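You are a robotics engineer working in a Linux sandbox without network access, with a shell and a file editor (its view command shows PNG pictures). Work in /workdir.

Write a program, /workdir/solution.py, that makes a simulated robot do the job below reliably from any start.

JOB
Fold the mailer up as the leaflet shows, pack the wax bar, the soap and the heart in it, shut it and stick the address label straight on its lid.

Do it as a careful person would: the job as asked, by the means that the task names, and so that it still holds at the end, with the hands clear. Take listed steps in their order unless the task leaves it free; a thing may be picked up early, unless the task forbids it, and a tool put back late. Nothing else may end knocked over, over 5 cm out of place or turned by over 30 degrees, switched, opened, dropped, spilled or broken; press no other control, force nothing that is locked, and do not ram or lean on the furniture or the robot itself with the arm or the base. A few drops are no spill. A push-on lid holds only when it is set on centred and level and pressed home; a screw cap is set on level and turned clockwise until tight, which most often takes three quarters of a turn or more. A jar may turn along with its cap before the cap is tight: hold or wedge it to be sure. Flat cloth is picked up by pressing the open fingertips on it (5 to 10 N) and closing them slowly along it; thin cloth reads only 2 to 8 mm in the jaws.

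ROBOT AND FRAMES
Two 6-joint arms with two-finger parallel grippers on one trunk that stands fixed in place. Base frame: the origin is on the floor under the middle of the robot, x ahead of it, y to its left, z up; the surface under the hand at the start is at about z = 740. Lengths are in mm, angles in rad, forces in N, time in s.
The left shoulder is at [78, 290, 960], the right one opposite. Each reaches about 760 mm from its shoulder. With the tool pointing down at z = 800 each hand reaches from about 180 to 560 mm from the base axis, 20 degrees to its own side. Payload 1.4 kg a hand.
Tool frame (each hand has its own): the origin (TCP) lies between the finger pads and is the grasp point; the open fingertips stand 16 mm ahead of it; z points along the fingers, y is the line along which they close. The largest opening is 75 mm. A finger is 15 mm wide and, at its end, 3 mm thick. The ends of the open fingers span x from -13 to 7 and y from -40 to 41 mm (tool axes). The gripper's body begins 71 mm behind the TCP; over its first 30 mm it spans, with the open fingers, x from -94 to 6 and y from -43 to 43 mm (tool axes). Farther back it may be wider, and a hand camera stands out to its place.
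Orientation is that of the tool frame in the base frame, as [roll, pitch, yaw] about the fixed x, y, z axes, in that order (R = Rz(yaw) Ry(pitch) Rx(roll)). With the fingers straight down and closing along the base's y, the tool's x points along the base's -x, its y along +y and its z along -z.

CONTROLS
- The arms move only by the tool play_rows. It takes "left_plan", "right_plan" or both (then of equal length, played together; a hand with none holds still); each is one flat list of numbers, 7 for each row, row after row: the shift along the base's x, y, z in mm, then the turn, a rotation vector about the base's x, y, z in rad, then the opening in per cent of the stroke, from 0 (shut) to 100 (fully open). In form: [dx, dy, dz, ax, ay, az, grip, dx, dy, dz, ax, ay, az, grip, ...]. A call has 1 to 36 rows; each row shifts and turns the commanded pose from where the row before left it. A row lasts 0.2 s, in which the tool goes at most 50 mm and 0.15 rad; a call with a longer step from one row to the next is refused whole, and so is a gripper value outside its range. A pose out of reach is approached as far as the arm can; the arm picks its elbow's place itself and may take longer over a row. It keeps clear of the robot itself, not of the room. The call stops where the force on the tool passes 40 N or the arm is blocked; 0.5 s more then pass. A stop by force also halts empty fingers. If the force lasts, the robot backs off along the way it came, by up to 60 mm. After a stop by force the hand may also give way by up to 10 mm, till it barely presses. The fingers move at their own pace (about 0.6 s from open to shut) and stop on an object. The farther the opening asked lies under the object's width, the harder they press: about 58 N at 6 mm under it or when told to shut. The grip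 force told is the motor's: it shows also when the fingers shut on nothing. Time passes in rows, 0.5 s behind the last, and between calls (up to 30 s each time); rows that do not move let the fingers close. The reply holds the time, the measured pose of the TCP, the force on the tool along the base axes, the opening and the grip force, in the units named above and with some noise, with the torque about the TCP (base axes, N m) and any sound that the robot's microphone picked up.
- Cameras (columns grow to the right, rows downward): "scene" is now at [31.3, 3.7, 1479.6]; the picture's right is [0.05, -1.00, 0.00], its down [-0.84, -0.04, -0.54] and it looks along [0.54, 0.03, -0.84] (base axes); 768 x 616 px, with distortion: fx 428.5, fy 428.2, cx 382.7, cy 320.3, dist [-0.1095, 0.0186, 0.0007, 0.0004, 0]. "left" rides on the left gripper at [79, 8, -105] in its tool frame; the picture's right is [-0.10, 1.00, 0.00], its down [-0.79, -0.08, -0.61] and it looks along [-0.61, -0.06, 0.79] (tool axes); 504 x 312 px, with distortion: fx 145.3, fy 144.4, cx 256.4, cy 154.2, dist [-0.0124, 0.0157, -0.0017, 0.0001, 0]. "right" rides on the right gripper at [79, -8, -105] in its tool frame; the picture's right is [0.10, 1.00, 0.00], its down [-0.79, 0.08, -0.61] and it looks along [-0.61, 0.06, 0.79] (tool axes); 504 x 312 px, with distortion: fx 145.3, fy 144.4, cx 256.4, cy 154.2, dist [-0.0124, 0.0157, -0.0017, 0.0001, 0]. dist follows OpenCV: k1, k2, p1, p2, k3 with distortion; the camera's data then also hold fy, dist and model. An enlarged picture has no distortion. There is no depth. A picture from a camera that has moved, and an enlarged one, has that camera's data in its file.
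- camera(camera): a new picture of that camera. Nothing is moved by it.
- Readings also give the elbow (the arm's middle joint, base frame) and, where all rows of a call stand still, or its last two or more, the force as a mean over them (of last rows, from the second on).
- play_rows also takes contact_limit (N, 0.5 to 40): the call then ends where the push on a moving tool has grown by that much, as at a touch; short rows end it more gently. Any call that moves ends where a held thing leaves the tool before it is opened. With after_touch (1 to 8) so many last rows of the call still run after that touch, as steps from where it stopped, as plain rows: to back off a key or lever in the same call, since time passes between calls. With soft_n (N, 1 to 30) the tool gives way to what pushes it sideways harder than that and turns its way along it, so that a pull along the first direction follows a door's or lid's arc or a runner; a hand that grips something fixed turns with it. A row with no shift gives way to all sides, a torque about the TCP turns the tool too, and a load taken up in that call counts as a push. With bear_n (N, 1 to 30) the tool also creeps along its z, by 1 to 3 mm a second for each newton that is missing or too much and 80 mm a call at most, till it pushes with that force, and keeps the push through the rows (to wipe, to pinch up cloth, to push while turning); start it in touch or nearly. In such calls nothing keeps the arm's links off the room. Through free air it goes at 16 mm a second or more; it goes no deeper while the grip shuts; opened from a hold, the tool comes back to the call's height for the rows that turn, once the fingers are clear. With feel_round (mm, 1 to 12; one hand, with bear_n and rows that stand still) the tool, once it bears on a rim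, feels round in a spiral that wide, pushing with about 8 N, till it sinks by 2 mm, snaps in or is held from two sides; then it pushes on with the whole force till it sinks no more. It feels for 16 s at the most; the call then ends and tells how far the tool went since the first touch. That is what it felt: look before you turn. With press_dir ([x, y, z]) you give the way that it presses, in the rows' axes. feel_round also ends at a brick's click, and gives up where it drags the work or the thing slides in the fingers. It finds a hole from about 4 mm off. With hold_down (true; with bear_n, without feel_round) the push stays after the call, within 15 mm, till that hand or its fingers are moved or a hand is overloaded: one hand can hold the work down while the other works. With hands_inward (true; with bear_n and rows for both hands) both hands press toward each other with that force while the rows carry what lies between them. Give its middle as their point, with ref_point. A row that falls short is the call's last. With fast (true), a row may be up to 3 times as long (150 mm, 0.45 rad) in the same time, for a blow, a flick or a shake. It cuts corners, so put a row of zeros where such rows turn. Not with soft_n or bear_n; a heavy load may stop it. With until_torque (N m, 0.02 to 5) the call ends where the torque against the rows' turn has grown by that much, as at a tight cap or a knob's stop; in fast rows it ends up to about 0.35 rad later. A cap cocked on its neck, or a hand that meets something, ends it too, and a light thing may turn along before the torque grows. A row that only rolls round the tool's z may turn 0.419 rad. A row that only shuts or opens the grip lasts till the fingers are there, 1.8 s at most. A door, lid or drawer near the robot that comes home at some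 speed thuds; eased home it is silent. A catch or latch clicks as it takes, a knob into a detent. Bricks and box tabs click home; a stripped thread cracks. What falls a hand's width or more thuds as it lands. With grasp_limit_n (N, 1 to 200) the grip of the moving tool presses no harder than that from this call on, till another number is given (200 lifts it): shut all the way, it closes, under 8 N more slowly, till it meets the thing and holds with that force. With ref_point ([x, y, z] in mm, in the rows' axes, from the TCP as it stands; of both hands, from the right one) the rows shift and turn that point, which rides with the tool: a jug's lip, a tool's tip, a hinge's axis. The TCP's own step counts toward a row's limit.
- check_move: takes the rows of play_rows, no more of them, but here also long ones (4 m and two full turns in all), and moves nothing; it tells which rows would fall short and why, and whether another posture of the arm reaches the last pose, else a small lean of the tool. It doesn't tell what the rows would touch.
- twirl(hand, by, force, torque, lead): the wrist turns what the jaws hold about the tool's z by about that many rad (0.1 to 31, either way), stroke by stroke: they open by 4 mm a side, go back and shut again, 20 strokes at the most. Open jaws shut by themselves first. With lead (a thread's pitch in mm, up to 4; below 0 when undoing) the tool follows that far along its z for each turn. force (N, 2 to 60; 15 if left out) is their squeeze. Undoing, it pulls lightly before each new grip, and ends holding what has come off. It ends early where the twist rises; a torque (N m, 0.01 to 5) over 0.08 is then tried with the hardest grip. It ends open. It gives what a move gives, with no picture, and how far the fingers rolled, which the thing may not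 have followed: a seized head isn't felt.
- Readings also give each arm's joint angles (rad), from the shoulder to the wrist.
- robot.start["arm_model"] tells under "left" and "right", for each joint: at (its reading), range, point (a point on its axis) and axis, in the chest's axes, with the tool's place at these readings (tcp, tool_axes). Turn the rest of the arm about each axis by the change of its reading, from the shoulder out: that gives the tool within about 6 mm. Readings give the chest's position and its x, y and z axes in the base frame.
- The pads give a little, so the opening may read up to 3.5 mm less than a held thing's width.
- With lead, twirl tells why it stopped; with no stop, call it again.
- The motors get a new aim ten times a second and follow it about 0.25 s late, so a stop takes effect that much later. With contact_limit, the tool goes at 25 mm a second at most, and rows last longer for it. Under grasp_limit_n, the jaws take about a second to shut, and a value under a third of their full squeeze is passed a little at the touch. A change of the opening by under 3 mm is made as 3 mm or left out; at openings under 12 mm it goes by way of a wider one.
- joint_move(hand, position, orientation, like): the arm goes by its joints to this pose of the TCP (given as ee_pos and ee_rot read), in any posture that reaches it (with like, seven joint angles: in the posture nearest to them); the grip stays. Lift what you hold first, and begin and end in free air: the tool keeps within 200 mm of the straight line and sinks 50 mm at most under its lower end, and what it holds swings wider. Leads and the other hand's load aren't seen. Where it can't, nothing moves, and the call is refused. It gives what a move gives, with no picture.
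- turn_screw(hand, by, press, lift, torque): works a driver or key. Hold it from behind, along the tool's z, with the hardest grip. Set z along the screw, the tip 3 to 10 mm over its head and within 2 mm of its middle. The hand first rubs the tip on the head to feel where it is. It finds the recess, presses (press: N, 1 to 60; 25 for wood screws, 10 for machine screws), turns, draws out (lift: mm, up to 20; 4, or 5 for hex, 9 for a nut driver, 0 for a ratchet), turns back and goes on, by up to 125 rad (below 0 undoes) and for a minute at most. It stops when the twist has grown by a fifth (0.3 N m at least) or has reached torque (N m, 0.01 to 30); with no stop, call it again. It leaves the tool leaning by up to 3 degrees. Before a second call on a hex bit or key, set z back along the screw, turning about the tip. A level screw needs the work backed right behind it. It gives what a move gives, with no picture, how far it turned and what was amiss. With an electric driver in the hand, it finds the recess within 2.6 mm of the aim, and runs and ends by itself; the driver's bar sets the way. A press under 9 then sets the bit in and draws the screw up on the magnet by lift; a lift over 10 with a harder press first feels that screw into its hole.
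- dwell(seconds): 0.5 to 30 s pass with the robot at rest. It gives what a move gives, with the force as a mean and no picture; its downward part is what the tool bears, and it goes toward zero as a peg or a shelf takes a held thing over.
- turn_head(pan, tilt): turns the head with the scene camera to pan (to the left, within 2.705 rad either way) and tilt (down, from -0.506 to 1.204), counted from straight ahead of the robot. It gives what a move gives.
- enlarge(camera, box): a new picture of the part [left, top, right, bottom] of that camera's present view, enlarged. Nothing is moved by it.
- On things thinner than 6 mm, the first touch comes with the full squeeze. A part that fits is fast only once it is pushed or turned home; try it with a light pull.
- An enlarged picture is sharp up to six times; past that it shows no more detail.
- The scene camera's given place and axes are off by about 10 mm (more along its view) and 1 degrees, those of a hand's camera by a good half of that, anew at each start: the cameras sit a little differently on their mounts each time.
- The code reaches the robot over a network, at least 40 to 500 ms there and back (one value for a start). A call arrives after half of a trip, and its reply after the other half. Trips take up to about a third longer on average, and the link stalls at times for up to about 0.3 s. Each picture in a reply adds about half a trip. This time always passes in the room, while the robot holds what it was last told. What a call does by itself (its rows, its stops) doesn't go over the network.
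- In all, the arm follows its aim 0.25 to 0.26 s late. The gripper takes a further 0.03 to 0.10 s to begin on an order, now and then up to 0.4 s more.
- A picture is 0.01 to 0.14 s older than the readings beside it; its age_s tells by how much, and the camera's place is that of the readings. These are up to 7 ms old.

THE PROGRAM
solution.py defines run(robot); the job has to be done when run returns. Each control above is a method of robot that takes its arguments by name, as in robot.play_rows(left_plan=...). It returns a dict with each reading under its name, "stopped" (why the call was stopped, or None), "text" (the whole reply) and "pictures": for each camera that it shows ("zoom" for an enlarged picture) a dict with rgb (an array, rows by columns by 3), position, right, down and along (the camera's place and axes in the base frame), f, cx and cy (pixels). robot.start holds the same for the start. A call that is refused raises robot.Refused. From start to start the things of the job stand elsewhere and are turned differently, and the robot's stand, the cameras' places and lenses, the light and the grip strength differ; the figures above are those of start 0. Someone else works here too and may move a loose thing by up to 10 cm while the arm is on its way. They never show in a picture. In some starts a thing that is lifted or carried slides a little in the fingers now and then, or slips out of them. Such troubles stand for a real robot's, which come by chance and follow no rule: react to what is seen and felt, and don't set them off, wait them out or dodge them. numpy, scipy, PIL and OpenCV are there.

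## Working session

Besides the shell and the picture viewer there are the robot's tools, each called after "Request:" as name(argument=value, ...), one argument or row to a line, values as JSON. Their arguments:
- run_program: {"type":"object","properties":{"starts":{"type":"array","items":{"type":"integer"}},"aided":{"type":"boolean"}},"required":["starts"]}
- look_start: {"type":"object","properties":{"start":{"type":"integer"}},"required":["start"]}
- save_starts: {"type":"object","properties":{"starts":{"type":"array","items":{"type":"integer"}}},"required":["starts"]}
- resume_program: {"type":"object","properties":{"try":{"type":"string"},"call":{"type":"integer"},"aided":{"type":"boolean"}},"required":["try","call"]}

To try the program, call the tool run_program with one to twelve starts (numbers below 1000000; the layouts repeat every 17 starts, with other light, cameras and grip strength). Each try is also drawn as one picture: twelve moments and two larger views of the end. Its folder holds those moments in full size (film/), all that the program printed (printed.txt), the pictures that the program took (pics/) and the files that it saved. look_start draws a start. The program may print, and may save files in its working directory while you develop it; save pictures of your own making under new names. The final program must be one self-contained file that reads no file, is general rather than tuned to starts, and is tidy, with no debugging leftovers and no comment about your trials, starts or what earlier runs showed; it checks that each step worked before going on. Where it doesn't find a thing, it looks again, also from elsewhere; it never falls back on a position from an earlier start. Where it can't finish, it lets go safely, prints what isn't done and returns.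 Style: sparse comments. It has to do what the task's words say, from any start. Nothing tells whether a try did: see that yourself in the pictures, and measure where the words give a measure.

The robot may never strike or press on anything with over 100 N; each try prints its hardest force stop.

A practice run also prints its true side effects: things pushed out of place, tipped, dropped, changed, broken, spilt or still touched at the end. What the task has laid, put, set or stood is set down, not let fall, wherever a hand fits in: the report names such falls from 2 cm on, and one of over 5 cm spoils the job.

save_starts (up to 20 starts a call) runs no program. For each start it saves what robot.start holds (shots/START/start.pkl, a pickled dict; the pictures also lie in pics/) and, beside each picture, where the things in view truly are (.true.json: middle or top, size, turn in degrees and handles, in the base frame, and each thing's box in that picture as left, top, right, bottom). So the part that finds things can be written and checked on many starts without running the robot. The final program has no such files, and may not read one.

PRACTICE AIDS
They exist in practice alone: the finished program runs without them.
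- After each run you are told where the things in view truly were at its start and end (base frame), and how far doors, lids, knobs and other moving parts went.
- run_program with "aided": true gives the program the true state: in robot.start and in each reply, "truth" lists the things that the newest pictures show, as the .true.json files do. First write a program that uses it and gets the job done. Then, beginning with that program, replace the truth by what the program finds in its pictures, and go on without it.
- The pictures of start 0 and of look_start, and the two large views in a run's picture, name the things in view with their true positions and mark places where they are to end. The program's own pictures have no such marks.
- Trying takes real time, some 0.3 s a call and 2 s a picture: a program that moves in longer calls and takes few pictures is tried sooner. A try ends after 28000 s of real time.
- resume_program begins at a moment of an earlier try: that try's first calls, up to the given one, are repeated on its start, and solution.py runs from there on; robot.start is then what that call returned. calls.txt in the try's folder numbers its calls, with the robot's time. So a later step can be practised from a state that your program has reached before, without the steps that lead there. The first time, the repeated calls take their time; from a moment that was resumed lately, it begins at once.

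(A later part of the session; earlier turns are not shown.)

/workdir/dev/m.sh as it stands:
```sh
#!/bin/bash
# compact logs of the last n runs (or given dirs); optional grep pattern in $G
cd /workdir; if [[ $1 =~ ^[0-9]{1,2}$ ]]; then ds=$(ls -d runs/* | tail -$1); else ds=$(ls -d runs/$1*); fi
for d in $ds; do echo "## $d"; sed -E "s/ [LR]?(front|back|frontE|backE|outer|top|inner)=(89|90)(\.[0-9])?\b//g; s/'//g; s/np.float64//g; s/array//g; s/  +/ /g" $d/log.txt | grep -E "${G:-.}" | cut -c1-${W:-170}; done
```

Request:
run_program(
  starts=[19,25],
  aided=true,
)

```text
start 19: the program ran to its end; ended at 1292 s after 660 calls; force stops 0; side effects: none; picture: runs/076_start19/film.png
truly, at the start (base frame, mm): mailer middle [341.0, -151.0, 741.0], turned -111.0 degrees; wax bar middle [430.0, 287.0, 748.0], turned 74.0 degrees; mailer inside top [344.0, -153.0, 743.0], turned -111.0 degrees; soap middle [629.0, 174.0, 748.0], turned 175.0 degrees; heart middle [536.0, 133.0, 748.0], turned -67.0 degrees; address label middle [305.0, -453.0, 815.0], turned -78.0 degrees; mailer front wall middle [256.0, -119.0, 741.0], turned to 0.0 degrees (shut 90.0, open 0.0); mailer left front ear middle [301.0, -6.0, 741.0], turned to -0.0 degrees (shut 90.0, open 0.0); mailer right front ear middle [214.0, -232.0, 741.0], turned to -0.0 degrees (shut 90.0, open 0.0); mailer back wall middle [425.0, -184.0, 741.0], turned to -0.0 degrees (shut 90.0, open 0.0); mailer left outer wall middle [387.0, -30.0, 741.0], turned to -0.0 degrees (shut 90.0, open 0.0); mailer right outer wall middle [294.0, -273.0, 741.0], turned to -0.0 degrees (shut 90.0, open 0.0); mailer left wall top middle [400.0, 3.0, 741.0], turned to 0.0 degrees (shut 90.0, open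 0.0); mailer right wall top middle [281.0, -305.0, 741.0], turned to 0.0 degrees (shut 90.0, open 0.0); mailer left back ear middle [467.0, -70.0, 741.0], turned to 0.0 degrees (shut 90.0, open 0.0); mailer right back ear middle [380.0, -296.0, 741.0], turned to 0.0 degrees (shut 90.0, open 0.0)
truly, at the end (base frame, mm): mailer middle [411.0, 42.0, 741.0], turned -61.0 degrees; wax bar middle [382.0, 90.0, 751.0], turned 25.0 degrees; mailer inside top [415.0, 44.0, 743.0], turned -61.0 degrees; soap middle [441.0, -17.0, 751.0], turned -150.0 degrees; heart middle [407.0, 35.0, 751.0], turned -58.0 degrees; address label middle [305.0, -453.0, 815.0], turned -78.0 degrees; label feeder middle [345.0, -445.0, 777.0], turned -78.0 degrees; mailer left wall top middle [364.0, 125.0, 804.0], turned to 90.9 degrees (shut 90.0, open 0.0); mailer left outer wall middle [363.0, 127.0, 773.0], turned to 89.6 degrees (shut 90.0, open 0.0); mailer left back ear middle [393.0, 140.0, 771.0], turned to 89.5 degrees (shut 90.0, open 0.0); mailer left lid wing middle [366.0, 116.0, 791.0], turned to 88.8 degrees (shut 90.0, open 0.0); mailer left inner wall middle [366.0, 121.0, 773.0], turned to 88.5 degrees (shut 90.0, open 0.0); mailer left front ear middle [336.0, 108.0, 772.0], turned to 89.5 degrees (shut 90.0, open 0.0)
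truly, parts that move: mailer front wall turns from 90 (shut) to 0 (open) degrees: 0 at the start, 0 to 134.1 on the way, 89.1 at the end; mailer left front ear turns from 90 (shut) to 0 (open) degrees: -0 at the start, -0.1 to 170.9 on the way, 89.5 at the end; mailer right front ear turns from 90 (shut) to 0 (open) degrees: -0 at the start, -0.1 to 161.3 on the way, 89.5 at the end; mailer back wall turns from 90 (shut) to 0 (open) degrees: -0 at the start, -0 to 154.5 on the way, 90.7 at the end; mailer left outer wall turns from 90 (shut) to 0 (open) degrees: -0 at the start, -0 to 90.8 on the way, 89.6 at the end; mailer right outer wall turns from 90 (shut) to 0 (open) degrees: -0 at the start, -4.9 to 90.5 on the way, 89.6 at the end; mailer left wall top turns from 90 (shut) to 0 (open) degrees: 0 at the start, 0 to 95.3 on the way, 90.9 at the end; mailer right wall top turns from 90 (shut) to 0 (open) degrees: 0 at the start, -2 to 99.6 on the way, 90.9 at the end
Trouble: the back wall doesn't stay up
Trouble: an ear doesn't stay in
Trouble: the outer wall doesn't stay up
Trouble: the lid doesn't stay shut
Trouble: the lid has sprung back half way
Trouble: the lid has sprung back half way
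Trouble: the lid has sprung back half way

start 25: the program ran to its end; ended at 1359 s after 657 calls; force stops 0; side effects: none; picture: runs/076_start25/film.png
truly, at the start (base frame, mm): mailer middle [425.0, 112.0, 741.0], turned 169.0 degrees; wax bar middle [229.0, 258.0, 748.0], turned 154.0 degrees; mailer inside top [424.0, 108.0, 743.0], turned 169.0 degrees; soap middle [326.0, 401.0, 748.0], turned 155.0 degrees; heart middle [485.0, 354.0, 748.0], turned 171.0 degrees; address label middle [312.0, -362.0, 815.0], turned -90.0 degrees; mailer right lid wing middle [282.0, -44.0, 741.0], turned to 0.0 degrees (shut 90.0, open 0.0); mailer right front ear middle [323.0, 222.0, 741.0], turned to -0.0 degrees (shut 90.0, open 0.0); mailer right back ear middle [289.0, 47.0, 741.0], turned to 0.0 degrees (shut 90.0, open 0.0); mailer right wall top middle [263.0, 143.0, 741.0], turned to 0.0 degrees (shut 90.0, open 0.0); mailer right outer wall middle [298.0, 137.0, 741.0], turned to -0.0 degrees (shut 90.0, open 0.0); mailer lid middle [391.0, -64.0, 741.0], turned to -0.0 degrees (shut 90.0, open 0.0); mailer right inner wall middle [230.0, 150.0, 741.0], turned to 0.0 degrees (shut 90.0, open 0.0); mailer back wall middle [408.0, 23.0, 741.0], turned to -0.0 degrees (shut 90.0, open 0.0); mailer front wall middle [442.0, 200.0, 741.0], turned to 0.0 degrees (shut 90.0, open 0.0); mailer tuck flap middle [375.0, -148.0, 741.0], turned to -0.0 degrees (shut 90.0, open 0.0)
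truly, at the end (base frame, mm): mailer middle [425.0, 46.0, 741.0], turned -60.0 degrees; mailer inside top [428.0, 48.0, 743.0], turned -60.0 degrees; heart middle [433.0, 52.0, 751.0], turned 119.0 degrees; address label middle [442.0, 27.0, 804.0], turned -61.0 degrees; label feeder middle [353.0, -361.0, 777.0], turned -90.0 degrees; mailer left wall top middle [377.0, 129.0, 804.0], turned to 91.3 degrees (shut 90.0, open 0.0); mailer left outer wall middle [376.0, 131.0, 773.0], turned to 89.6 degrees (shut 90.0, open 0.0); mailer left back ear middle [405.0, 145.0, 771.0], turned to 89.5 degrees (shut 90.0, open 0.0); mailer left inner wall middle [379.0, 125.0, 773.0], turned to 88.1 degrees (shut 90.0, open 0.0); mailer left lid wing middle [382.0, 122.0, 779.0], turned to 89.1 degrees (shut 90.0, open 0.0); mailer left front ear middle [349.0, 112.0, 772.0], turned to 89.5 degrees (shut 90.0, open 0.0)
truly, parts that move: mailer right lid wing turns from 90 (shut) to 0 (open) degrees: 0 at the start, 0 to 150.3 on the way, 89.1 at the end; mailer right front ear turns from 90 (shut) to 0 (open) degrees: -0 at the start, -0.7 to 162.6 on the way, 89.5 at the end; mailer right back ear turns from 90 (shut) to 0 (open) degrees: 0 at the start, -51.1 to 155.9 on the way, 89.5 at the end; mailer right wall top turns from 90 (shut) to 0 (open) degrees: 0 at the start, -1.9 to 99.5 on the way, 91.1 at the end; mailer right outer wall turns from 90 (shut) to 0 (open) degrees: -0 at the start, -5.6 to 90.5 on the way, 89.6 at the end; mailer lid turns from 90 (shut) to 0 (open) degrees: -0 at the start, -7 to 91.2 on the way, 91.1 at the end; mailer right inner wall turns from 90 (shut) to 0 (open) degrees: 0 at the start, -1.4 to 107.9 on the way, 88.3 at the end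; mailer back wall turns from 90 (shut) to 0 (open) degrees: -0 at the start, -0 to 152.9 on the way, 91.2 at the end
Trouble: the outer wall doesn't stay up
```

```bash
cd /workdir; G='====|RETRY|FAILED|STOP|label|packed|park|lid [0-9]|in hand|on lid|wedged|led |pick|TEXT' dev/m.sh 076_start19
```

```text
## runs/076_start19
==== 0 moving the goods aside
park wax bar (41, 15, 0) [560. 450. 740.] 0
park soap (47, 35, 0) [565. 350. 740.] 0
park heart (51, 15, 0) [370. 462. 740.] 0
==== 1 raising the back wall
RETRY the back wall doesnt stay up
==== 2 raising the front wall
==== 3 folding the right ears
RETRY an ear doesnt stay in
==== 4 folding the left ears
==== 5 rolling the left wall
 STOP 342 stopped in row 11 (left hand): the held thing left the tool; the commanded pose is now the measured one
 TEXT 349 heard: click, click
==== 6 rolling the right wall
RETRY the outer wall doesnt stay up
 TEXT 407 right hand out of reach, approached as far as the arm can: row 15 (row 15: joint 4 at its end (1 is at the shoulder); short by 23.0 mm and 0.052 rad)
 TEXT 459 heard: click, click
==== 7 folding the tuck
 TEXT 501 the left forearm leant on something, up to 15 N
 TEXT 503 the left forearm leant on something, up to 14 N
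==== 8 folding the right wing
==== 9 folding the left wing
==== 10 packing the goods
packed {wax bar: (0, 0), soap: (0, 0), heart: (0, 0)}
packed {wax bar: (445, ([-34.9, 5.1])), soap: (0, 0), heart: (0, 0)}
packed {wax bar: (448, ([-35. , 5.1])), soap: (474, ([33.2, -4. ])), heart: (0, 0)}
packed {wax bar: (478, ([-57.5, 6.5])), soap: (444, ([64. , -1.9])), heart: (0, 0)}
packed {wax bar: (479, ([-57.3, 6.5])), soap: (441, ([64. , -1.7])), heart: (338, ([ 4.4, -0.9]))}
==== 11 shutting the lid
642 wedged tuck flap=121 L[-10. 27.6 155.7] e[-0. -9.4 1. ] f[-0. 1.7 -3.8] g38.3
644 led lid=69 Llid wing=89 L[ -9.9 -33.4 81.1] e[ 0.1 -2.4 -3. ] f[ 0.4 1.4 -2.2] g38.4
lid 72.06
RETRY the lid doesnt stay shut
RETRY the lid has sprung back half way
RETRY the lid has sprung back half way
RETRY the lid has sprung back half way
FAILED Traceback (most recent call last):
 log(====,i,name); carry_out(b,*step); checkpoint(str(i),[b],robot)
 raise Failed("it failed again and again")
<run_path>.Failed: it failed again and again
```

View /workdir/runs/076_start19/film.png

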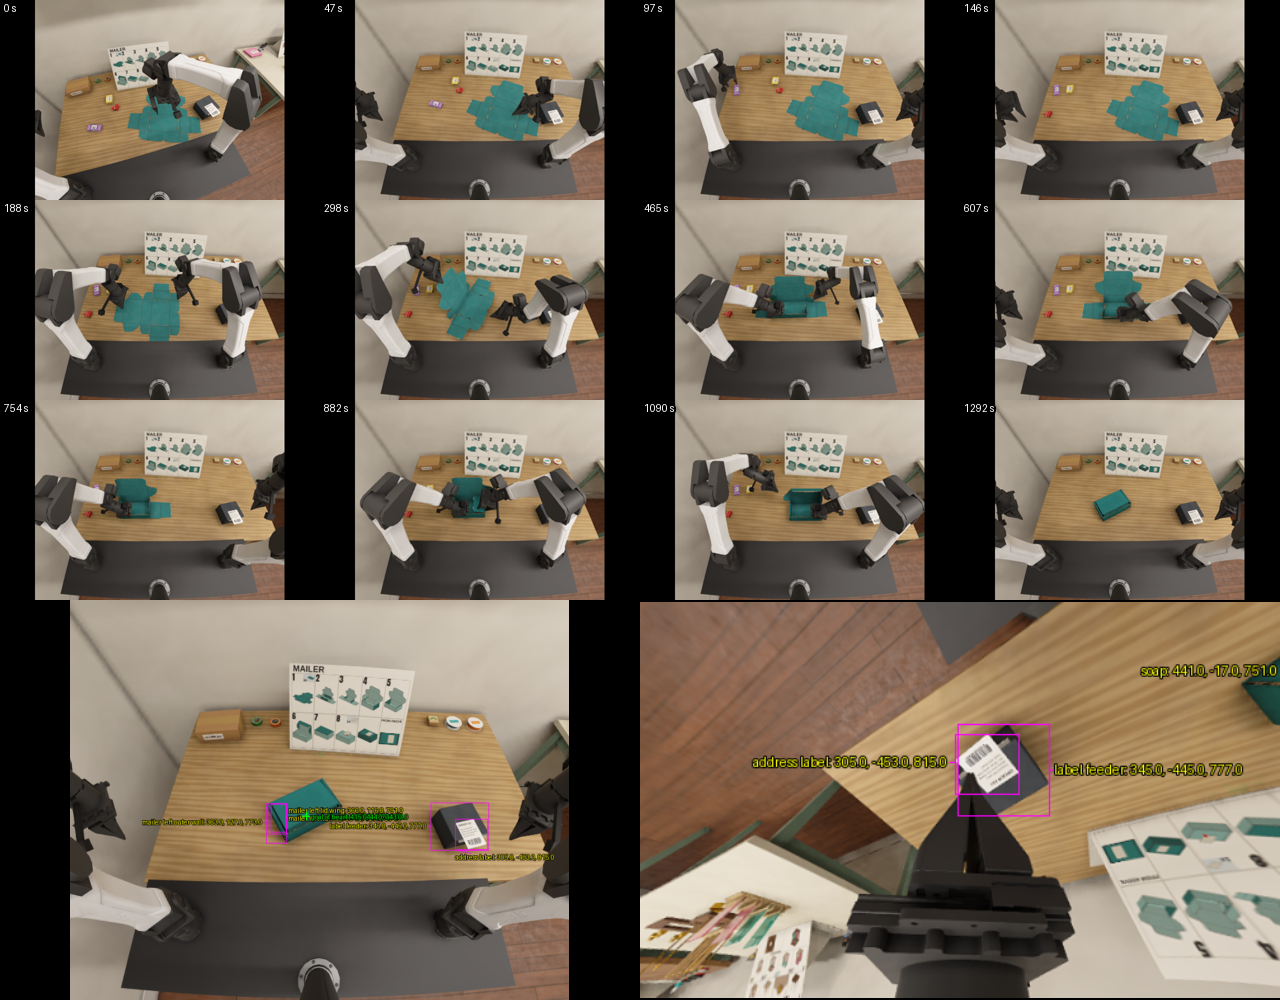

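```bash
cd /workdir; W=220 dev/m.sh 076_start19 | sed -n '/==== 11/,$p' | head -30; W=220 dev/m.sh 076_start25 | sed -n '/==== 10/,$p' | head -70; ls runs/076_start19/s*.jpg | tail -8
```

```text
==== 11 shutting the lid
look 0.69 [418.1 40.4 -60.7] back=88.9 lid=0.6 tuck=48.0 Lwing=86.7 Ltop=88.1 Linner=88.0 Rwing=92.0 
640 pushed tuck flap=105 lid=10 back=91 L[ -9.7 31.7 158.6] e[ 0.3 -9.9 -1.6] f[-0.8 1.5 -3.4] g57.6
642 wedged tuck flap=121 L[-10. 27.6 155.7] e[-0. -9.4 1. ] f[-0. 1.7 -3.8] g38.3
644 led lid=69 Llid wing=89 L[ -9.9 -33.4 81.1] e[ 0.1 -2.4 -3. ] f[ 0.4 1.4 -2.2] g38.4
646 down tuck flap=98 lid=80 @=(411, 42, 741, -61, 0) L[ -6.9 -47.1 67.6] e[ 0.6 3.8 13.1] f[ 2.1 1.6 -10. ] g62.1
648 f L[ -6.7 -46.6 67.6] e[ 0.7 4.2 13.1] f[ 2.1 1.4 -14.1] g62.4
650 f L[ -6.1 -46.1 68. ] e[ 1.3 4.8 13.5] f[ 1.9 1.1 -20. ] g62.6
653 off L[-12.2 -55.8 143.3] e[ 1.3 -0.9 -1. ] f[-0.5 -0.3 0.5] g62.0
go left 8 0.0
look 0.43 [417.8 40.0 -60.3] back=88.9 lid=90.5 tuck=89.0 Lwing=86.7 Ltop=88.1 Linner=88.0 Rwing=92.0 
lid 72.06
RETRY the lid doesnt stay shut
look 0.3 [416.4 39.2 -60.4] back=88.9 lid=72.1 tuck=89.0 Lwing=86.7 Ltop=88.1 Linner=88.0 Rwing=92.0 
RETRY the lid has sprung back half way
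look 0.3 [416.3 39.2 -60.4] back=88.9 lid=72.1 tuck=89.0 Lwing=86.7 Ltop=88.1 Linner=88.0 Rwing=92.0 
RETRY the lid has sprung back half way
look 0.3 [416.4 39.2 -60.4] back=88.9 lid=72.1 tuck=89.0 Lwing=86.7 Ltop=88.1 Linner=88.0 Rwing=92.0 
RETRY the lid has sprung back half way
FAILED Traceback (most recent call last):
 File "solution.py", line 2147, in drive
 log(====,i,name); carry_out(b,*step); checkpoint(str(i),[b],robot)
 ~~~~~~~~~^^^^^^^^^
 File "solution.py", line 2024, in carry_out
 raise Failed("it failed again and again")
<run_path>.Failed: it failed again and again
==== 10 packing the goods
packed {wax bar: (0, 0), soap: (0, 0), heart: (0, 0)}
good wax bar 0.86 (([364.6, 462.5]), 168)
good soap 0.79 (([550.6, 449. ]), 21)
good heart 1.22 (([567.1, 351.5]), 99)
good wax bar 0.91 (([369.1, 461. ]), 168)
look 0.67 [419.4 41.7 -60.6] lid=-1.0 tuck=48.0 Lwing=88.3 Louter=88.9 Ltop=87.3 Linner=87.6 Rwing=88.6 Router=88.9 lid=-1
540 wax bar L[-36.2 6.1 10.1] e[-1.2 -1.2 0. ] f[ 0.1 0.1 -0.2] g46.2 R[ 339.8 -397.5 220.3] e[-0.3 0.3 0.3] f[ 0. -0. -0.2] g0.0
541 snap 58 
look 0.65 [419.3 41.6 -60.6] lid=-1.0 tuck=48.0 Lwing=88.3 Louter=88.9 Ltop=87.3 Linner=87.6 Rwing=88.6 Router=88.9 
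packed {wax bar: (470, ([-35. , 7.5])), soap: (0, 0), heart: (0, 0)}
good soap 0.78 (([550.6, 449. ]), 21)
good heart 1.22 (([567.1, 351.5]), 96)
good soap 0.89 (([556.6, 449. ]), 21)
look 0.64 [419.3 41.6 -60.6] lid=-1.0 tuck=48.0 Lwing=88.3 Louter=88.9 Ltop=87.3 Linner=87.6 Rwing=88.6 Router=88.9 
559 soap L[30.1 6.5 10.1] e[-2.9 -0.8 0.1] f[ 0.3 0.2 -0.5] g51.8 R[ 339.4 -397.6 220.5] e[-0.7 0.1 0.5] f[ 0.1 0. -0.3] g0.0
560 snap 64 
look 0.63 [419.3 41.6 -60.6] lid=-1.0 tuck=48.0 Lwing=88.3 Louter=88.9 Ltop=87.3 Linner=87.6 Rwing=88.6 Router=88.9 
packed {wax bar: (474, ([-35.1, 7.5])), soap: (488, ([31.6, -2.6])), heart: (0, 0)}
look 0.63 [419.3 41.6 -60.6] lid=-1.0 tuck=48.0 Lwing=88.3 Louter=88.9 Ltop=87.3 Linner=87.6 Rwing=88.6 Router=88.9 
570 between L[-4.7 7.4 7.8] e[-1.5 0.1 -0.1] f[ 0.2 -0. -0.1] g0.0
571 spread L[0.7 8.7 8.1] e[0.7 1.4 0.4] f[ 0.2 -0.3 -0.1] g65.8 R[ 339.4 -397.7 220.5] e[-0.8 -0.1 0.5] f[ 0.1 0. -0.3] g0.0
572 snap 68 @=(424, 46, 741, -60, 0)
look 0.62 [420.3 40.5 -60.6] lid=-1.0 tuck=48.0 Lwing=88.3 Louter=88.9 Ltop=87.3 Linner=87.6 Rwing=88.6 Router=88.9 
packed {wax bar: (486, ([-60.2, 7.3])), soap: (497, ([63.6, 1.8])), heart: (0, 0)}
good heart 1.23 (([567.1, 351.5]), 99)
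good heart 1.53 (([570.1, 353. ]), 99)
look 0.61 [420.4 40.5 -60.6] lid=-1.0 tuck=48.0 Lwing=88.3 Louter=88.9 Ltop=87.3 Linner=87.6 Rwing=88.6 Router=88.9 
589 heart L[-1.4 7.7 7.9] e[-1.6 0.4 -0.3] f[-0.1 -0.2 0.2] g56.3 R[ 337.7 -398.2 220.5] e[-1. -0.3 0.5] f[ 0. 0.1 -0.3] g0.0
590 snap 74 
look 0.62 [420.4 40.6 -60.6] lid=-1.0 tuck=48.0 Lwing=88.3 Louter=88.9 Ltop=87.3 Linner=87.6 Rwing=88.6 Router=88.9 
packed {wax bar: (496, ([-59.7, 7.5])), soap: (505, ([63.4, 1.8])), heart: (356, ([-1.1, 6.1]))}
CHECKPOINT 10 call 595 t 1231.5 cpu 75
==== 11 shutting the lid
look 0.62 [420.4 40.6 -60.6] lid=-1.0 tuck=48.0 Lwing=88.3 Louter=88.9 Ltop=87.3 Linner=87.6 Rwing=88.6 Router=88.9 
599 pushed tuck flap=102 lid=10 L[-11.7 35.2 161.1] e[-1.7 -8.4 0.6] f[-0.4 1.1 -4.4] g57.7
601 wedged tuck flap=118 L[-11.3 29.1 158.1] e[-1.3 -9.8 2.8] f[-0.1 1.4 -4.4] g38.8
603 led lid=69 @=(426, 47, 741, -60, 0) L[-12.2 -35.2 82.2] e[-2.2 -3.8 -1.5] f[ 1.5 3.4 -4.1] g38.8
605 down tuck flap=88 lid=91 @=(425, 47, 741, -60, 0) L[ -5.4 -52.2 53.5] e[ 2.1 -1. -0.7] f[-1.1 -0.8 -3. ] g61.9
607 f L[ -5.1 -51.9 53. ] e[ 2.4 -0.8 -1.2] f[-1.1 -0.9 -6.7] g62.3
609 f L[ -5.2 -51.7 52.9] e[ 2.2 -0.5 -1.3] f[ -1.2 -1.2 -12.7] g62.3
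612 off L[-13.5 -60.7 129.7] e[-0.7 -0.8 0.3] f[-0.2 -0.1 -0.3] g61.9
go left 8 0.0
look 0.41 [421.5 40.6 -60.5] lid=90.5 tuck=89.0 Lwing=88.3 Louter=88.9 Ltop=87.3 Linner=87.6 Rwing=88.6 Router=88.9 
lid 87.73
CHECKPOINT 11 call 616 t 1275.2 cpu 79
==== 12 sticking the label on
label [ 301.5 -365.9 815. ] -90.76 1.0
(5, 1) 7.22
label [ 300.5 -363.2 818.1] -91.17 0.99
626 snap 81 
626 up [([307.0, -360.0, 881.0], -90.0, 50, [849.0, 913.0])] R[ 0.5 -28. 90.6] e[-0.2 2.3 2.1] f[ 0.2 -2. 1.4] g0.3
go right 1 0.0
look 0.32 [421.1 40.3 -60.7] lid=90.5 tuck=89.0 Lwing=88.3 Louter=88.9 Ltop=87.3 Linner=87.6 Rwing=88.6 Router=88.9 
in hand 0.97 [-2.2 -1.5 1.1] [-4.8 -0.2 0.2]
in hand 0.96 [-1.6 -2.9 1.6] [-5.2 -0.3 0.1]
636 snap 85 @=(425, 46, 741, -60, 0)
636 lying [([444.0, 28.0, 812.0], -60.0, 2, [805.0, 819.0])] R[ 5. -30.8 10.7] e[1.3 2.7 3.6] f[ 0. -0.3 0. ] g0.3
641 snap 86 
641 off [([442.0, 27.0, 805.0], -61.0, 2, [803.0, 807.0])] R[ 4.5 -78.4 43.8] e[0.8 2.3 1.4] f[ 0.8 -1.6 1. ] g14.3
go right 3 0.0
654 end L[-446.8 42. 218.9] e[-1.1 -1.4 -1. ] f[0.1 0. 0.9] g0.0 R[ 339.5 -396.3 225.7] e[1.7 3.1 5.7] f[ 0.1 -0.5 -4.5] g0.0
655 snap 87 
CHECKPOINT 12 call 655 t 1356.7 cpu 82
==== 13 checking the label
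look 0.39 [420.8 40.0 -60.9] lid=90.5 tuck=89.0 Lwing=88.3 Louter=88.9 Ltop=87.3 Linner=87.6 Rwing=88.6 Router=88.9 
on lid 0.79 [24.9 4.7 64. ] -1.17
CHECKPOINT 13 call 657 t 1356.7 cpu 83
runs/076_start19/s85.jpg
runs/076_start19/s86.jpg
runs/076_start19/s87.jpg
runs/076_start19/s88.jpg
runs/076_start19/s89.jpg
runs/076_start19/s90.jpg
runs/076_start19/s91.jpg
runs/076_start19/s92.jpg
```

```bash
cd /workdir; W=200 dev/m.sh 076_start19 | sed -n '/==== 1 /,/==== 4 /p' | grep -v '^good' | head -90
```

```text
==== 1 raising the back wall
plan [347.4 -152.0 -111.0] -> [354.3 37.2 -111.0] [-60. -75.] [ 15. 135.]
85 stroke L[314.4 193.4 744.7] e[ 5.7 -7.8 2. ] f[-0.2 3.5 -4.5] g0.0 R[479.8 58.4 746.4] e[1.9 2.5 3.7] f[ 0.4 2.5 -4.8] g0.0
plan [358.0 45.1 -107.3] -> [382.5 -22.5 -21.5] [-105. 120.] [ 75. -60.]
90 stroke L[287.2 55.6 744.6] e[ 9.1 -4.5 1.9] f[-1.7 -1.8 -4.3] g0.0 R[498.6 -61.7 745. ] e[-0.7 4.2 2.3] f[ 1.7 1.4 -4.6] g0.0
plan [354.2 -20.7 -41.4] -> [399.1 -28.0 0.0] [-45. 210.] [ 0. -105.]
95 stroke L[319.7 158.7 744.9] e[ 7.2 -3.9 2.2] f[-2.2 -0.7 -5. ] g0.0 R[ 462.7 -121.8 744.1] e[11.3 1.9 1.4] f[ 0.7 0.2 -3. ] g0.0
plan [376.7 -34.9 -9.9] -> [390.0 -10.0 -0.0] [-30. 210.] [ 30. -105.]
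100 stroke L[359.2 205.1 744.9] e[ 8.9 -3.2 2.2] f[-2.3 1.7 -4.8] g0.0 R[ 420.4 -109.3 743.7] e[-13. -7.9 1. ] f[ 2.7 2.8 -6.4] g0.0
111 under @=(377, -10, 741, -3, 0) L[-31.2 256. 78.7] e[-1.2 1. -1.3] f[ 1.3 -1. -0.4] g0.0
look 0.98 [383.6 -11.1 -2.6] back=-0.2 tuck=-1.5 
look 0.97 [383.6 -11.0 -2.6] back=-0.1 tuck=-1.5 LbackE=-2.9 RbackE=-1.1 @=(377, -10, 742, -3, 0)
RETRY the back wall doesnt stay up
look 0.97 [383.5 -11.1 -2.6] back=-0.1 tuck=-1.5 LbackE=-2.9 RbackE=-1.1 
look 0.97 [383.3 -11.2 -2.6] 
129 under tuck flap=3 lid=11 back=13 L[-26.4 259.4 74.8] e[ 3.6 4.4 -5.2] f[ 0.9 -1. 0.7] g0.0
look 0.93 [383.6 -11.0 -2.6] back=11.2 lid=14.3 tuck=3.1 
135 over back=154 lid=-10 LbackE=-56 tuck flap=-1 RbackE=-56 @=(377, -11, 741, -3, 0) L[-28.2 4.8 30.6] e[ 1.8 -13.2 10.4] f[ 0.5 -3.5 -14.1] g0.0
look 0.96 [384.0 -11.7 -2.9] back=88.7 LbackE=-27.7 RbackE=-24.0 LbackE=-28 lid=0
CHECKPOINT 1 call 140 t 276.6 cpu 19
==== 2 raising the front wall
look 0.96 [383.9 -11.7 -2.9] back=88.7 LbackE=-27.7 RbackE=-24.0 RbackE=-28
go right 6 0.0
go left 5 0.0
look 0.77 [432.0 53.3 -23.9] front=11.1 back=85.6 LbackE=-27.7 RbackE=-24.0 front=12 back=86 LbackE=-22 @=(425, 55, 741, -24, 0)
165 over L[-37.1 8.1 5.1] e[-4.4 2. 3.1] f[ 0.6 -0.2 -25. ] g14.4 R[-32.5 -31.8 30.8] e[ 2.5 -4.7 -1. ] f[-1. 8.4 -7.2] g0.0
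166 snap 15 front=134
go left 14 0.0
look 0.86 [432.1 53.7 -23.9] front=76.0 back=85.7 LbackE=-27.7 RbackE=-24.0 
CHECKPOINT 2 call 171 t 345.5 cpu 23
==== 3 folding the right ears
go left 9 0.0
look 0.84 [432.4 54.2 -24.1] front=76.0 back=85.7 LbackE=-27.7 RbackE=-24.0 front=78
look 0.93 [399.5 47.5 -89.1] front=87.7 back=85.3 LbackE=-27.7 RbackE=-24.0 front=88 @=(393, 49, 742, -89, 0)
193 front ear L[-60.2 -59.1 37.4] e[-3.8 0.5 -0.9] f[ 0.9 0.2 -9.1] g2.8 R[ 55.4 -44.1 35.2] e[-0.8 -1.4 0.2] f[-0.3 -0.7 -0.2] g0.0
194 snap 19 RfrontE=161 RbackE=-23 @=(395, 51, 741, -88, 0)
195 rest L[-60.2 -59.2 37.4] e[-3.8 0.4 -0.9] f[ 0.9 0.2 -9.1] g2.8 R[118.8 -20.5 98.1] e[ 1.4 -0.2 -0.3] f[-0.3 0.1 -0.4] g0.0
196 snap 20 RfrontE=94 @=(394, 51, 741, -88, 0)
go right 11 0.0
211 back ear L[-69.9 -61.4 36.5] e[-13.4 -1.8 -1.8] f[ 4.3 0.9 -13.4] g2.8 R[54.4 45. 30.4] e[0.9 2.4 1.6] f[-0.6 0.8 -1.2] g0.0
212 snap 21 RbackE=3 @=(396, 65, 742, -85, 0)
213 rest L[-69.8 -61.4 36.5] e[-13.3 -1.8 -1.8] f[ 4.3 0.9 -13.3] g2.8 R[117.9 13.4 92.7] e[-0.4 0.8 0.8] f[ 0.2 -0.3 0.1] g0.0
214 snap 22 
go right 2 0.0
look 0.92 [401.1 62.4 -85.8] front=77.9 back=87.6 LbackE=-27.7 RfrontE=94.4 RbackE=3.4 @=(395, 64, 741, -86, 0)
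RETRY an ear doesnt stay in
look 0.92 [401.1 62.5 -85.8] front=77.9 back=87.6 LbackE=-27.7 RfrontE=94.4 RbackE=3.4 
look 0.91 [401.2 62.5 -85.9] front=77.9 back=87.6 LbackE=-27.7 RfrontE=94.4 RbackE=3.4 front=78
look 0.92 [401.0 48.0 -88.8] front=87.5 back=85.8 LbackE=-27.7 RfrontE=94.4 RbackE=3.4 front=88 back=86 @=(394, 49, 742, -89, 0)
241 back ear L[-57.3 -59.7 37. ] e[-1. 1.1 -1.3] f[-0.1 -0. -7.4] g2.8 R[53.2 43.8 30.6] e[-0.3 1.4 2. ] f[-1. 1.5 -1.3] g0.0
242 snap 27 RbackE=158 back=76 @=(395, 51, 742, -88, 0)
243 rest L[-57.3 -59.7 37. ] e[-1. 1.1 -1.3] f[-0.1 -0. -7.4] g2.8 R[117.5 14. 93.1] e[-0.8 1.6 1.5] f[-0.2 0.1 -0.1] g0.0
244 snap 28 RbackE=92 @=(395, 50, 741, -88, 0)
go right 2 0.0
look 0.92 [402.7 47.7 -88.9] front=77.9 back=76.3 LbackE=-27.7 RfrontE=94.8 RbackE=92.3 @=(396, 49, 741, -89, 0)
CHECKPOINT 3 call 248 t 500.4 cpu 32
==== 4 folding the left ears
```

```bash
cd /workdir; W=200 dev/m.sh 076_start19 | sed -n '/==== 6 /,/==== 8 /p' | head -90
```

```text
==== 6 rolling the right wall
look 0.92 [394.6 152.4 -89.3] front=88.9 Ltop=88.1 Linner=88.0 RfrontE=94.8 RbackE=92.3 @=(388, 154, 741, -89, 0)
go right 5 0.0
384 under Rinner=-2 Rtop=-2 Router=-5 @=(390, 152, 767, -89, 6) R[182.2 2.9 40.9] e[-29.8 40.9 33.9] f[-0.1 -5.7 3.5] g0.0
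386 down Rinner=0 Rtop=0 Router=0 @=(386, 156, 742, -89, 0) R[181.5 3. 41. ] e[-30.5 41. 34. ] f[ 0.2 -5.6 3.6] g0.0
400 up R[ 78.6 -22.4 64.2] e[-0.3 11.9 10.2] f[-10.1 -1.9 -12.8] g56.6
402 rest lid=-2 R[147. 5.9 169.4] e[-29.5 40.9 33.4] f[-6.3 -4. -0.5] g0.0
look 0.8 [401.1 62.3 -89.7] front=88.9 back=87.9 Ltop=88.1 Linner=88.0 RfrontE=94.8 RbackE=92.3 Router=-2.3 Rtop=49.0 Rinner=4.0 @=(394, 63, 742, -90, 0)
RETRY the outer wall doesnt stay up
 TEXT 407 right hand out of reach, approached as far as the arm can: row 15 (row 15: joint 4 at its end (1 is at the shoulder); short by 23.0 mm and 0.052 rad)
look 0.72 [400.9 62.1 -89.4] front=88.9 back=87.9 Ltop=88.1 Linner=88.0 RfrontE=94.8 RbackE=92.3 Router=-2.3 Rtop=49.0 Rinner=4.0 @=(394, 63, 741, -90, 0)
look 0.79 [401.0 62.3 -89.5] front=88.9 back=87.9 Ltop=88.1 Linner=88.0 RfrontE=94.8 RbackE=92.3 Router=-2.3 Rtop=49.0 Rinner=4.0 
look 0.78 [396.1 151.3 -89.6] back=88.1 Ltop=88.1 Linner=88.0 RfrontE=94.8 RbackE=92.3 Router=-2.3 Rtop=49.0 Rinner=4.0 @=(389, 153, 742, -90, 0)
go right 5 0.0
422 under @=(391, 150, 765, -89, 6) R[209.4 -38. 7. ] e[-2.6 -0. -0. ] f[ 1.5 -0. 1.1] g0.0
424 down Rinner=4 Rtop=4 Router=8 @=(388, 155, 742, -89, 0) R[209.6 -38. 6.7] e[-2.4 -0. -0.3] f[ 1.6 -0.1 1.1] g0.0
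438 up Rtop=92 Rinner=13 Router=84 R[ 83.3 -32.5 51.5] e[ 4.3 1.7 -2.5] f[ 0.3 -0.5 -3. ] g57.2
440 rest Rinner=2 Rtop=51 R[174.5 -33.2 137.8] e[-1.9 1.8 1.7] f[-0.1 -0.1 0.1] g0.6
look 0.96 [402.6 61.6 -89.5] back=88.4 Ltop=88.1 Linner=88.0 RfrontE=94.8 RbackE=92.3 Router=49.2 Rtop=49.0 Rinner=4.0 @=(395, 63, 742, -90, 0)
go right 2 0.0
447 cup Rtop=61 R[ 78. -34.1 69.2] e[-1.3 0.9 0.3] f[-1.8 -0. -0.5] g54.6
452 over Rtop=100 Rinner=20 @=(395, 63, 741, -89, 0) R[ 78.1 -34.6 41.5] e[-1.7 0.4 4.5] f[-2.5 0.2 -5.1] g40.7
454 low Rinner=68 Rtop=93 @=(395, 63, 742, -89, 0) R[ 87.7 -29.5 19.6] e[-4.7 5.5 6.6] f[-0. -0.2 -2.2] g31.4
456 shut Rinner=108 Rtop=72 @=(396, 63, 741, -89, 0) R[ 93.2 -30.7 19.6] e[-0.8 4.3 5.6] f[-1.1 -0.3 -2.3] g8.6
458 open Rinner=100 Rtop=79 @=(396, 63, 742, -89, 0) R[ 95.3 -33.3 16.7] e[ 2.1 1.7 -1.3] f[-0.8 -0.2 0.2] g14.6
 TEXT 459 heard: click, click
460 light Rtop=81 R[ 93.6 -32.8 18.6] e[0.3 2.2 0.6] f[-0.5 -0.1 -0.4] g9.0
462 down @=(396, 63, 741, -89, 0) R[ 94.9 -32.4 18. ] e[ 1.7 2.6 13. ] f[-1.5 0.6 -6.5] g9.0
464 off Rinner=98 @=(396, 63, 742, -89, 0) R[110.7 -33.6 121.9] e[ 0.7 1.4 -3.1] f[ 0. -0.1 1.2] g71.0
look 0.93 [402.8 62.1 -89.4] back=88.8 Ltop=88.1 Linner=88.0 Router=88.8 Rtop=91.6 
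look 0.78 [402.4 61.7 -89.1] back=88.8 Ltop=88.1 Linner=88.0 Router=88.8 Rtop=91.6 @=(396, 63, 741, -89, 0)
go right 4 0.0
look 0.71 [402.5 61.5 -89.0] back=88.8 Ltop=88.1 Linner=88.0 Router=88.8 Rtop=91.6 
477 on R[ 95.1 -22.6 66.2] e[-0.8 -0.6 1. ] f[ 0. 0.1 -5.6] g0.0
479 f12 Rtop=88 Rinner=92 R[ 95.9 -21. 65.8] e[0.1 1. 0.6] f[ -0.2 -0.4 -12.1] g0.0
481 f19 Rtop=91 R[ 95.9 -21. 66.1] e[0.1 1.1 0.9] f[ -0.3 -0.5 -19.4] g0.0
483 off R[ 94.9 -25.2 143.9] e[-0.2 2.2 -1.2] f[-0. -0.5 0.8] g0.0
look 0.78 [402.5 61.6 -89.1] back=88.9 Ltop=88.1 Linner=88.0 
CHECKPOINT 6 call 485 t 939.9 cpu 59
==== 7 folding the tuck
look 0.91 [402.6 61.7 -89.2] back=88.9 Ltop=88.1 Linner=88.0 
look 0.9 [432.5 96.5 -89.6] back=88.9 lid=0.3 Ltop=88.1 Linner=88.0 @=(425, 98, 742, -90, 0)
496 pinch R[ 49. 61.3 204.4] e[-1. -1.1 -6.5] f[ 1. -0.2 1.3] g2.1
499 over tuck flap=89 @=(428, 100, 741, -88, 0) R[ 48.6 43.5 180.3] e[-1.4 -2.2 -0.8] f[-0.5 1.7 -0.4] g2.4
499 over L[-43.5 -57.1 35.7] e[ 0.4 -0.6 -2.6] f[-1. -0.4 -8. ] g2.8 R[ 48.6 43.5 180.3] e[-1.4 -2.2 -0.8] f[-0.5 1.7 -0.4] g2.4
500 snap 55 
 TEXT 501 the left forearm leant on something, up to 15 N
502 back tuck flap=50 lid=4 @=(428, 100, 743, -89, 1) R[ 51.1 37.9 193.2] e[ 1.1 0.1 -6.8] f[ 2.5 -2.9 2.1] g2.8
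 TEXT 503 the left forearm leant on something, up to 14 N
look 0.89 [436.3 98.6 -89.4] back=88.9 lid=3.4 tuck=54.8 Ltop=88.1 Linner=88.0 lid=1 @=(429, 100, 741, -89, 0)
CHECKPOINT 7 call 505 t 986.9 cpu 61
==== 8 folding the right wing
```

```bash
cd /workdir; ls runs/076_start19 | grep -v '^s[0-9]'; sed -n '372,410p' runs/076_start19/calls.txt | cut -c1-260; W=200 dev/m.sh 076_start25 | sed -n '/==== 6 /,/==== 7 /p' | head -20
```

```text
calls.txt
cp_0.pkl
cp_1.pkl
cp_10.pkl
cp_2.pkl
cp_3.pkl
cp_4.pkl
cp_5.pkl
cp_6.pkl
cp_7.pkl
cp_8.pkl
cp_9.pkl
cp_survey.pkl
film
film.png
log.txt
pics
printed.txt
solution.py
372 733.1 s enlarge
373 738.2 s play_rows
374 738.4 s enlarge
375 745.9 s play_rows
376 747.5 s play_rows
377 750.4 s play_rows
378 753.9 s play_rows
379 755.2 s play_rows
380 755.4 s enlarge
381 758.2 s play_rows
382 761.7 s play_rows
383 763.6 s play_rows
384 763.7 s enlarge
385 765.9 s play_rows
386 766.0 s enlarge
387 767.6 s play_rows
388 769.5 s play_rows
389 771.3 s play_rows
390 773.3 s play_rows
391 774.9 s play_rows
392 776.4 s play_rows
393 777.5 s play_rows
394 778.5 s play_rows
395 779.6 s play_rows
396 780.7 s play_rows
397 781.8 s play_rows
398 782.9 s play_rows
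399 785.5 s dwell
400 785.7 s enlarge
401 790.8 s play_rows
402 791.0 s enlarge
403 794.2 s play_rows
404 797.5 s play_rows
405 798.9 s play_rows
406 799.1 s enlarge
407 804.4 s play_rows
408 806.3 s play_rows
409 808.8 s play_rows
410 814.7 s play_rows
==== 6 rolling the right wall
look 0.93 [396.1 151.3 -89.2] front=88.7 back=87.8 Louter=88.9 Ltop=87.3 Linner=87.6 RfrontE=96.3 RbackE=91.6 @=(398, 157, 741, -88, 0)
go right 5 0.0
343 under Rtop=-2 Router=-6 @=(400, 155, 768, -88, 6) R[181.6 -1.4 41.3] e[-30.4 36.6 34.3] f[ 2.2 -6.9 4.5] g0.3
345 down Rtop=0 Router=0 @=(397, 158, 742, -88, 0) R[181.6 -1.4 41.3] e[-30.4 36.6 34.3] f[ 2.2 -6.9 4.5] g0.3
359 up R[ 79.5 -25.3 65.8] e[ 0.5 9. 11.7] f[-11. -1.6 -12.9] g57.4
361 rest R[148.8 3.2 167.6] e[-27.7 38.2 31.5] f[-5.5 -4.6 0.3] g18.5
look 0.77 [401.8 61.7 -89.6] front=88.7 back=88.2 Louter=88.9 Ltop=87.3 Linner=87.6 RfrontE=96.3 RbackE=91.6 Router=0.5 Rtop=49.0 Rinner=4.0 @=(405, 67, 742, -89, 1)
RETRY the outer wall doesnt stay up
 TEXT 366 right hand out of reach, approached as far as the arm can: row 15 (row 15: joint 4 at its end (1 is at the shoulder); short by 6.0 mm and 0.0 rad)
look 0.73 [402.1 61.3 -89.6] front=88.7 back=88.2 Louter=88.9 Ltop=87.3 Linner=87.6 RfrontE=96.3 RbackE=91.6 Router=0.5 Rtop=49.0 Rinner=4.0 @=(405, 67, 741, -89, 0)
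look 0.77 [402.3 61.5 -89.8] front=88.7 back=88.2 Louter=88.9 Ltop=87.3 Linner=87.6 RfrontE=96.3 RbackE=91.6 Router=0.5 Rtop=49.0 Rinner=4.0 
look 0.75 [395.8 152.0 -89.3] back=88.1 Louter=88.9 Ltop=87.3 Linner=87.6 RfrontE=96.3 RbackE=91.6 Router=0.5 Rtop=49.0 Rinner=4.0 @=(398, 157, 742, -88, 0)
go right 5 0.0
381 under @=(400, 154, 768, -88, 6) R[210.9 -36.4 8. ] e[-1.1 1.6 1. ] f[-0.3 0.2 -0.1] g0.0
383 down Rinner=4 Rtop=4 Router=8 @=(398, 159, 742, -88, 0) R[211. -35.7 8.1] e[-1. 2.3 1.1] f[-0.5 0.2 -0.2] g0.0
397 up Rtop=93 Rinner=13 Router=84 R[ 84.3 -34.3 51.1] e[ 5.4 -0.1 -2.9] f[ 0.5 0.1 -2.9] g57.7
399 rest Rinner=2 Rtop=52 R[177.3 -32. 137.8] e[0.9 3. 1.7] f[-1.2 0. -0.9] g18.5
look 0.93 [400.9 59.5 -89.5] back=88.3 Louter=88.9 Ltop=87.3 Linner=87.6 RfrontE=96.3 RbackE=91.6 Router=50.2 Rtop=49.0 Rinner=4.0 @=(405, 65, 742, -89, 0)
go right 2 0.0
```

```bash
cd /workdir; grep -n "STOP\|out of reach" runs/07[2-6]*/log.txt runs/069*/log.txt runs/068*/log.txt | cut -c1-220; W=200 dev/m.sh 076_start25 | sed -n '/==== 5 /,/==== 6 /p' | head -40
```

```text
runs/072_start33/log.txt:239:   STOP 649 stopped in row 3 (left hand): the held thing left the tool; the commanded pose is now the measured one
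runs/072_start33/log.txt:240:   STOP 652 stopped in row 1 (left hand): the held thing left the tool; the commanded pose is now the measured one
runs/076_start19/log.txt:106:   STOP 342 stopped in row 11 (left hand): the held thing left the tool; the commanded pose is now the measured one
runs/076_start19/log.txt:131:   TEXT 407 right hand out of reach, approached as far as the arm can: row 15 (row 15: joint 4 at its end (1 is at the shoulder); short by 23.0 mm and 0.052 rad)
runs/076_start25/log.txt:92:   STOP 301 stopped in row 11 (left hand): the held thing left the tool; the commanded pose is now the measured one
runs/076_start25/log.txt:117:   TEXT 366 right hand out of reach, approached as far as the arm can: row 15 (row 15: joint 4 at its end (1 is at the shoulder); short by 6.0 mm and 0.0 rad)
==== 5 rolling the left wall
look 0.93 [384.7 -3.0 -89.6] front=78.3 back=70.7 LfrontE=96.3 LbackE=92.4 RfrontE=96.3 RbackE=91.6 front=78
look 0.98 [398.1 0.5 -89.6] front=86.9 back=71.3 LfrontE=96.3 LbackE=92.4 RfrontE=96.3 RbackE=91.6 front=87 @=(403, 6, 741, -89, 0)
265 stand @=(404, 3, 741, -90, 0) L[-129.5 37.9 121.8] e[-12.3 8.1 0.7] f[ 4.7 -0.1 -2.7] g60.2
270 under front=81 Router=4 back=84 @=(400, 7, 757, -89, 8) L[-212.4 -39.5 6.7] e[-0.4 -1.5 -0.3] f[ 0.5 0.6 -0.4] g0.0
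272 down front=87 Linner=4 Ltop=4 Louter=8 Router=1 @=(403, 3, 742, -89, 0) L[-213.6 -39.3 6.5] e[-1.6 -1.3 -0.5] f[ 0.9 0.6 -0.7] g0.0
286 up Ltop=88 Linner=13 Louter=86 L[-82.4 -35. 54.5] e[-3.5 -0.8 0.5] f[-0.1 0.2 -4.2] g57.4
288 rest Linner=2 Ltop=49 Louter=50 L[-177.6 -35.3 136.1] e[-1.1 -0.3 0.1] f[ 0.6 0.3 -0.5] g18.2
look 0.79 [400.0 -1.9 -90.2] front=86.9 back=84.2 LfrontE=96.3 LbackE=92.4 Louter=51.4 Ltop=49.0 Linner=4.0 RfrontE=96.3 RbackE=91.6 @=(405, 3, 741, -89, 0)
295 cup Ltop=59 L[-78.9 -37.7 70.4] e[ 0.4 -2.7 1.4] f[ 2.5 0.6 -2.2] g54.2
300 over Ltop=93 Linner=31 L[-79.9 -37. 41.2] e[-0.1 -2. 4.3] f[ 2.9 1.4 -6.2] g40.2
 STOP 301 stopped in row 11 (left hand): the held thing left the tool; the commanded pose is now the measured one
303 low LfrontE=93 Linner=76 Ltop=88 back=86 @=(405, 3, 741, -90, 0) L[-89. -32.3 17.5] e[3.4 2.7 4.5] f[-0.2 0.3 -2. ] g30.8
305 shut Linner=106 Ltop=75 @=(406, 3, 742, -89, 0) L[-94.3 -32.3 16.7] e[-0.3 2.7 2.7] f[ 0.6 -0.4 -1.1] g8.8
307 open Linner=101 Ltop=78 @=(405, 3, 742, -89, 0) L[-95.4 -35.3 17.1] e[-1.1 -0.3 -0.9] f[ 0. -0.2 0.5] g14.7
309 light Ltop=80 @=(406, 3, 742, -89, 0) L[-94.8 -34.6 18.3] e[-0.5 0.4 0.3] f[ 0.2 -0.2 -0.2] g8.8
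 TEXT 310 heard: click, click
311 down Linner=99 back=88 @=(405, 3, 742, -89, 0) L[-94.8 -35.7 5. ] e[-0.5 -0.7 0. ] f[ 0.2 0.1 -0.2] g9.4
313 off @=(405, 3, 741, -89, 0) L[-111.7 -36.1 122.9] e[-1.7 -1.1 -2.1] f[-0.2 0.1 0.6] g70.0
look 0.78 [400.7 -1.8 -90.3] front=86.9 back=88.1 Ltop=97.4 Linner=96.9 RfrontE=96.3 RbackE=91.6 
look 0.73 [431.0 36.7 -86.2] front=87.0 back=88.1 Ltop=97.4 Linner=96.9 RfrontE=96.3 RbackE=91.6 Ltop=82 @=(435, 42, 742, -85, 0)
325 on @=(435, 42, 741, -85, 0) L[-95.5 -22.2 67.7] e[ 0.3 -0.6 1.5] f[-0.1 0.2 -5.9] g0.0
327 f12 Ltop=88 Linner=92 L[-95.6 -21.1 67.5] e[0.3 0.5 1.3] f[ -0. -0.1 -12.6] g0.0
329 f19 Ltop=92 L[-96.1 -20. 66.9] e[-0.2 1.5 0.7] f[ 0.2 -0.6 -19.1] g0.0
331 off L[-96.6 -27.3 144.7] e[-1.2 -0.9 -1.1] f[ 0.1 -0.2 0.4] g0.0
look 0.82 [430.7 36.2 -86.1] front=87.8 back=87.6 Louter=88.9 Ltop=87.3 Linner=87.6 RfrontE=96.3 RbackE=91.6 
CHECKPOINT 5 call 333 t 682.8 cpu 37
==== 6 rolling the right wall
```

```bash
cd /workdir; grep -h "STOP" runs/*/log.txt | sed -E 's/[0-9]+(\.[0-9]+)?/N/g' | sort | uniq -c | sort -rn | head; grep -h "TEXT" runs/*/log.txt | sed -E 's/[0-9]+(\.[0-9]+)?/N/g' | sort | uniq -c | sort -rn | head -30 | cut -c1-220; grep -n "leant" runs/07*/log.txt runs/069*/log.txt | cut -c1-200
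```

```text
     15    STOP N stopped in row N (left hand): the held thing left the tool; the commanded pose is now the measured one
      3    STOP N stopped in row N (left hand): the force on the tool passed its limit at N N (the readings are from after the stop); the commanded pose is now the mea
      2    STOP N stopped in row N (right hand): the force on the tool passed its limit at N N (the readings are from after the stop); the commanded pose is now the me
      2    STOP N stopped in row N (right hand): the arm was blocked (hand on something outside); the commanded pose is now the measured one
      2    STOP N stopped in row N (left hand): the arm was blocked; the commanded pose is now the measured one
      1    STOP N stopped in row N (right hand): the held thing left the tool; the commanded pose is now the measured one
      1    STOP N stopped in row N (left hand): the arm was blocked (hand on something outside); the commanded pose is now the measured one
     19    TEXT N stops so far: N, the hardest at N N
     16    TEXT N the left forearm leant on something, up to N N
     13    TEXT N right hand out of reach, approached as far as the arm can: row N (row N: joint N at its end (N is at the shoulder); short by N mm and N rad)
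     12    TEXT N heard: click, click
      8    TEXT N the right forearm leant on something, up to N N
      6    TEXT N left hand out of reach, approached as far as the arm can: row N (row N: the arm would meet the robot's body; short by N mm and N rad)
      6    TEXT N left hand out of reach, approached as far as the arm can: row N (row N: joint N at its end (N is at the shoulder); short by N mm and N rad)
      1    TEXT N right hand out of reach, approached as far as the arm can: row N (row N: the arm would meet the other arm; short by N mm and N rad)
      1    TEXT N left hand out of reach, approached as far as the arm can: row N (row N: the arm would meet the other arm; short by N mm and N rad)
      1    TEXT N left hand out of reach, approached as far as the arm can: row N (row N: the arm can't take that pose from this posture; short by N mm and N rad)
runs/076_start19/log.txt:168:   TEXT 501 the left forearm leant on something, up to 15 N
runs/076_start19/log.txt:170:   TEXT 503 the left forearm leant on something, up to 14 N
```

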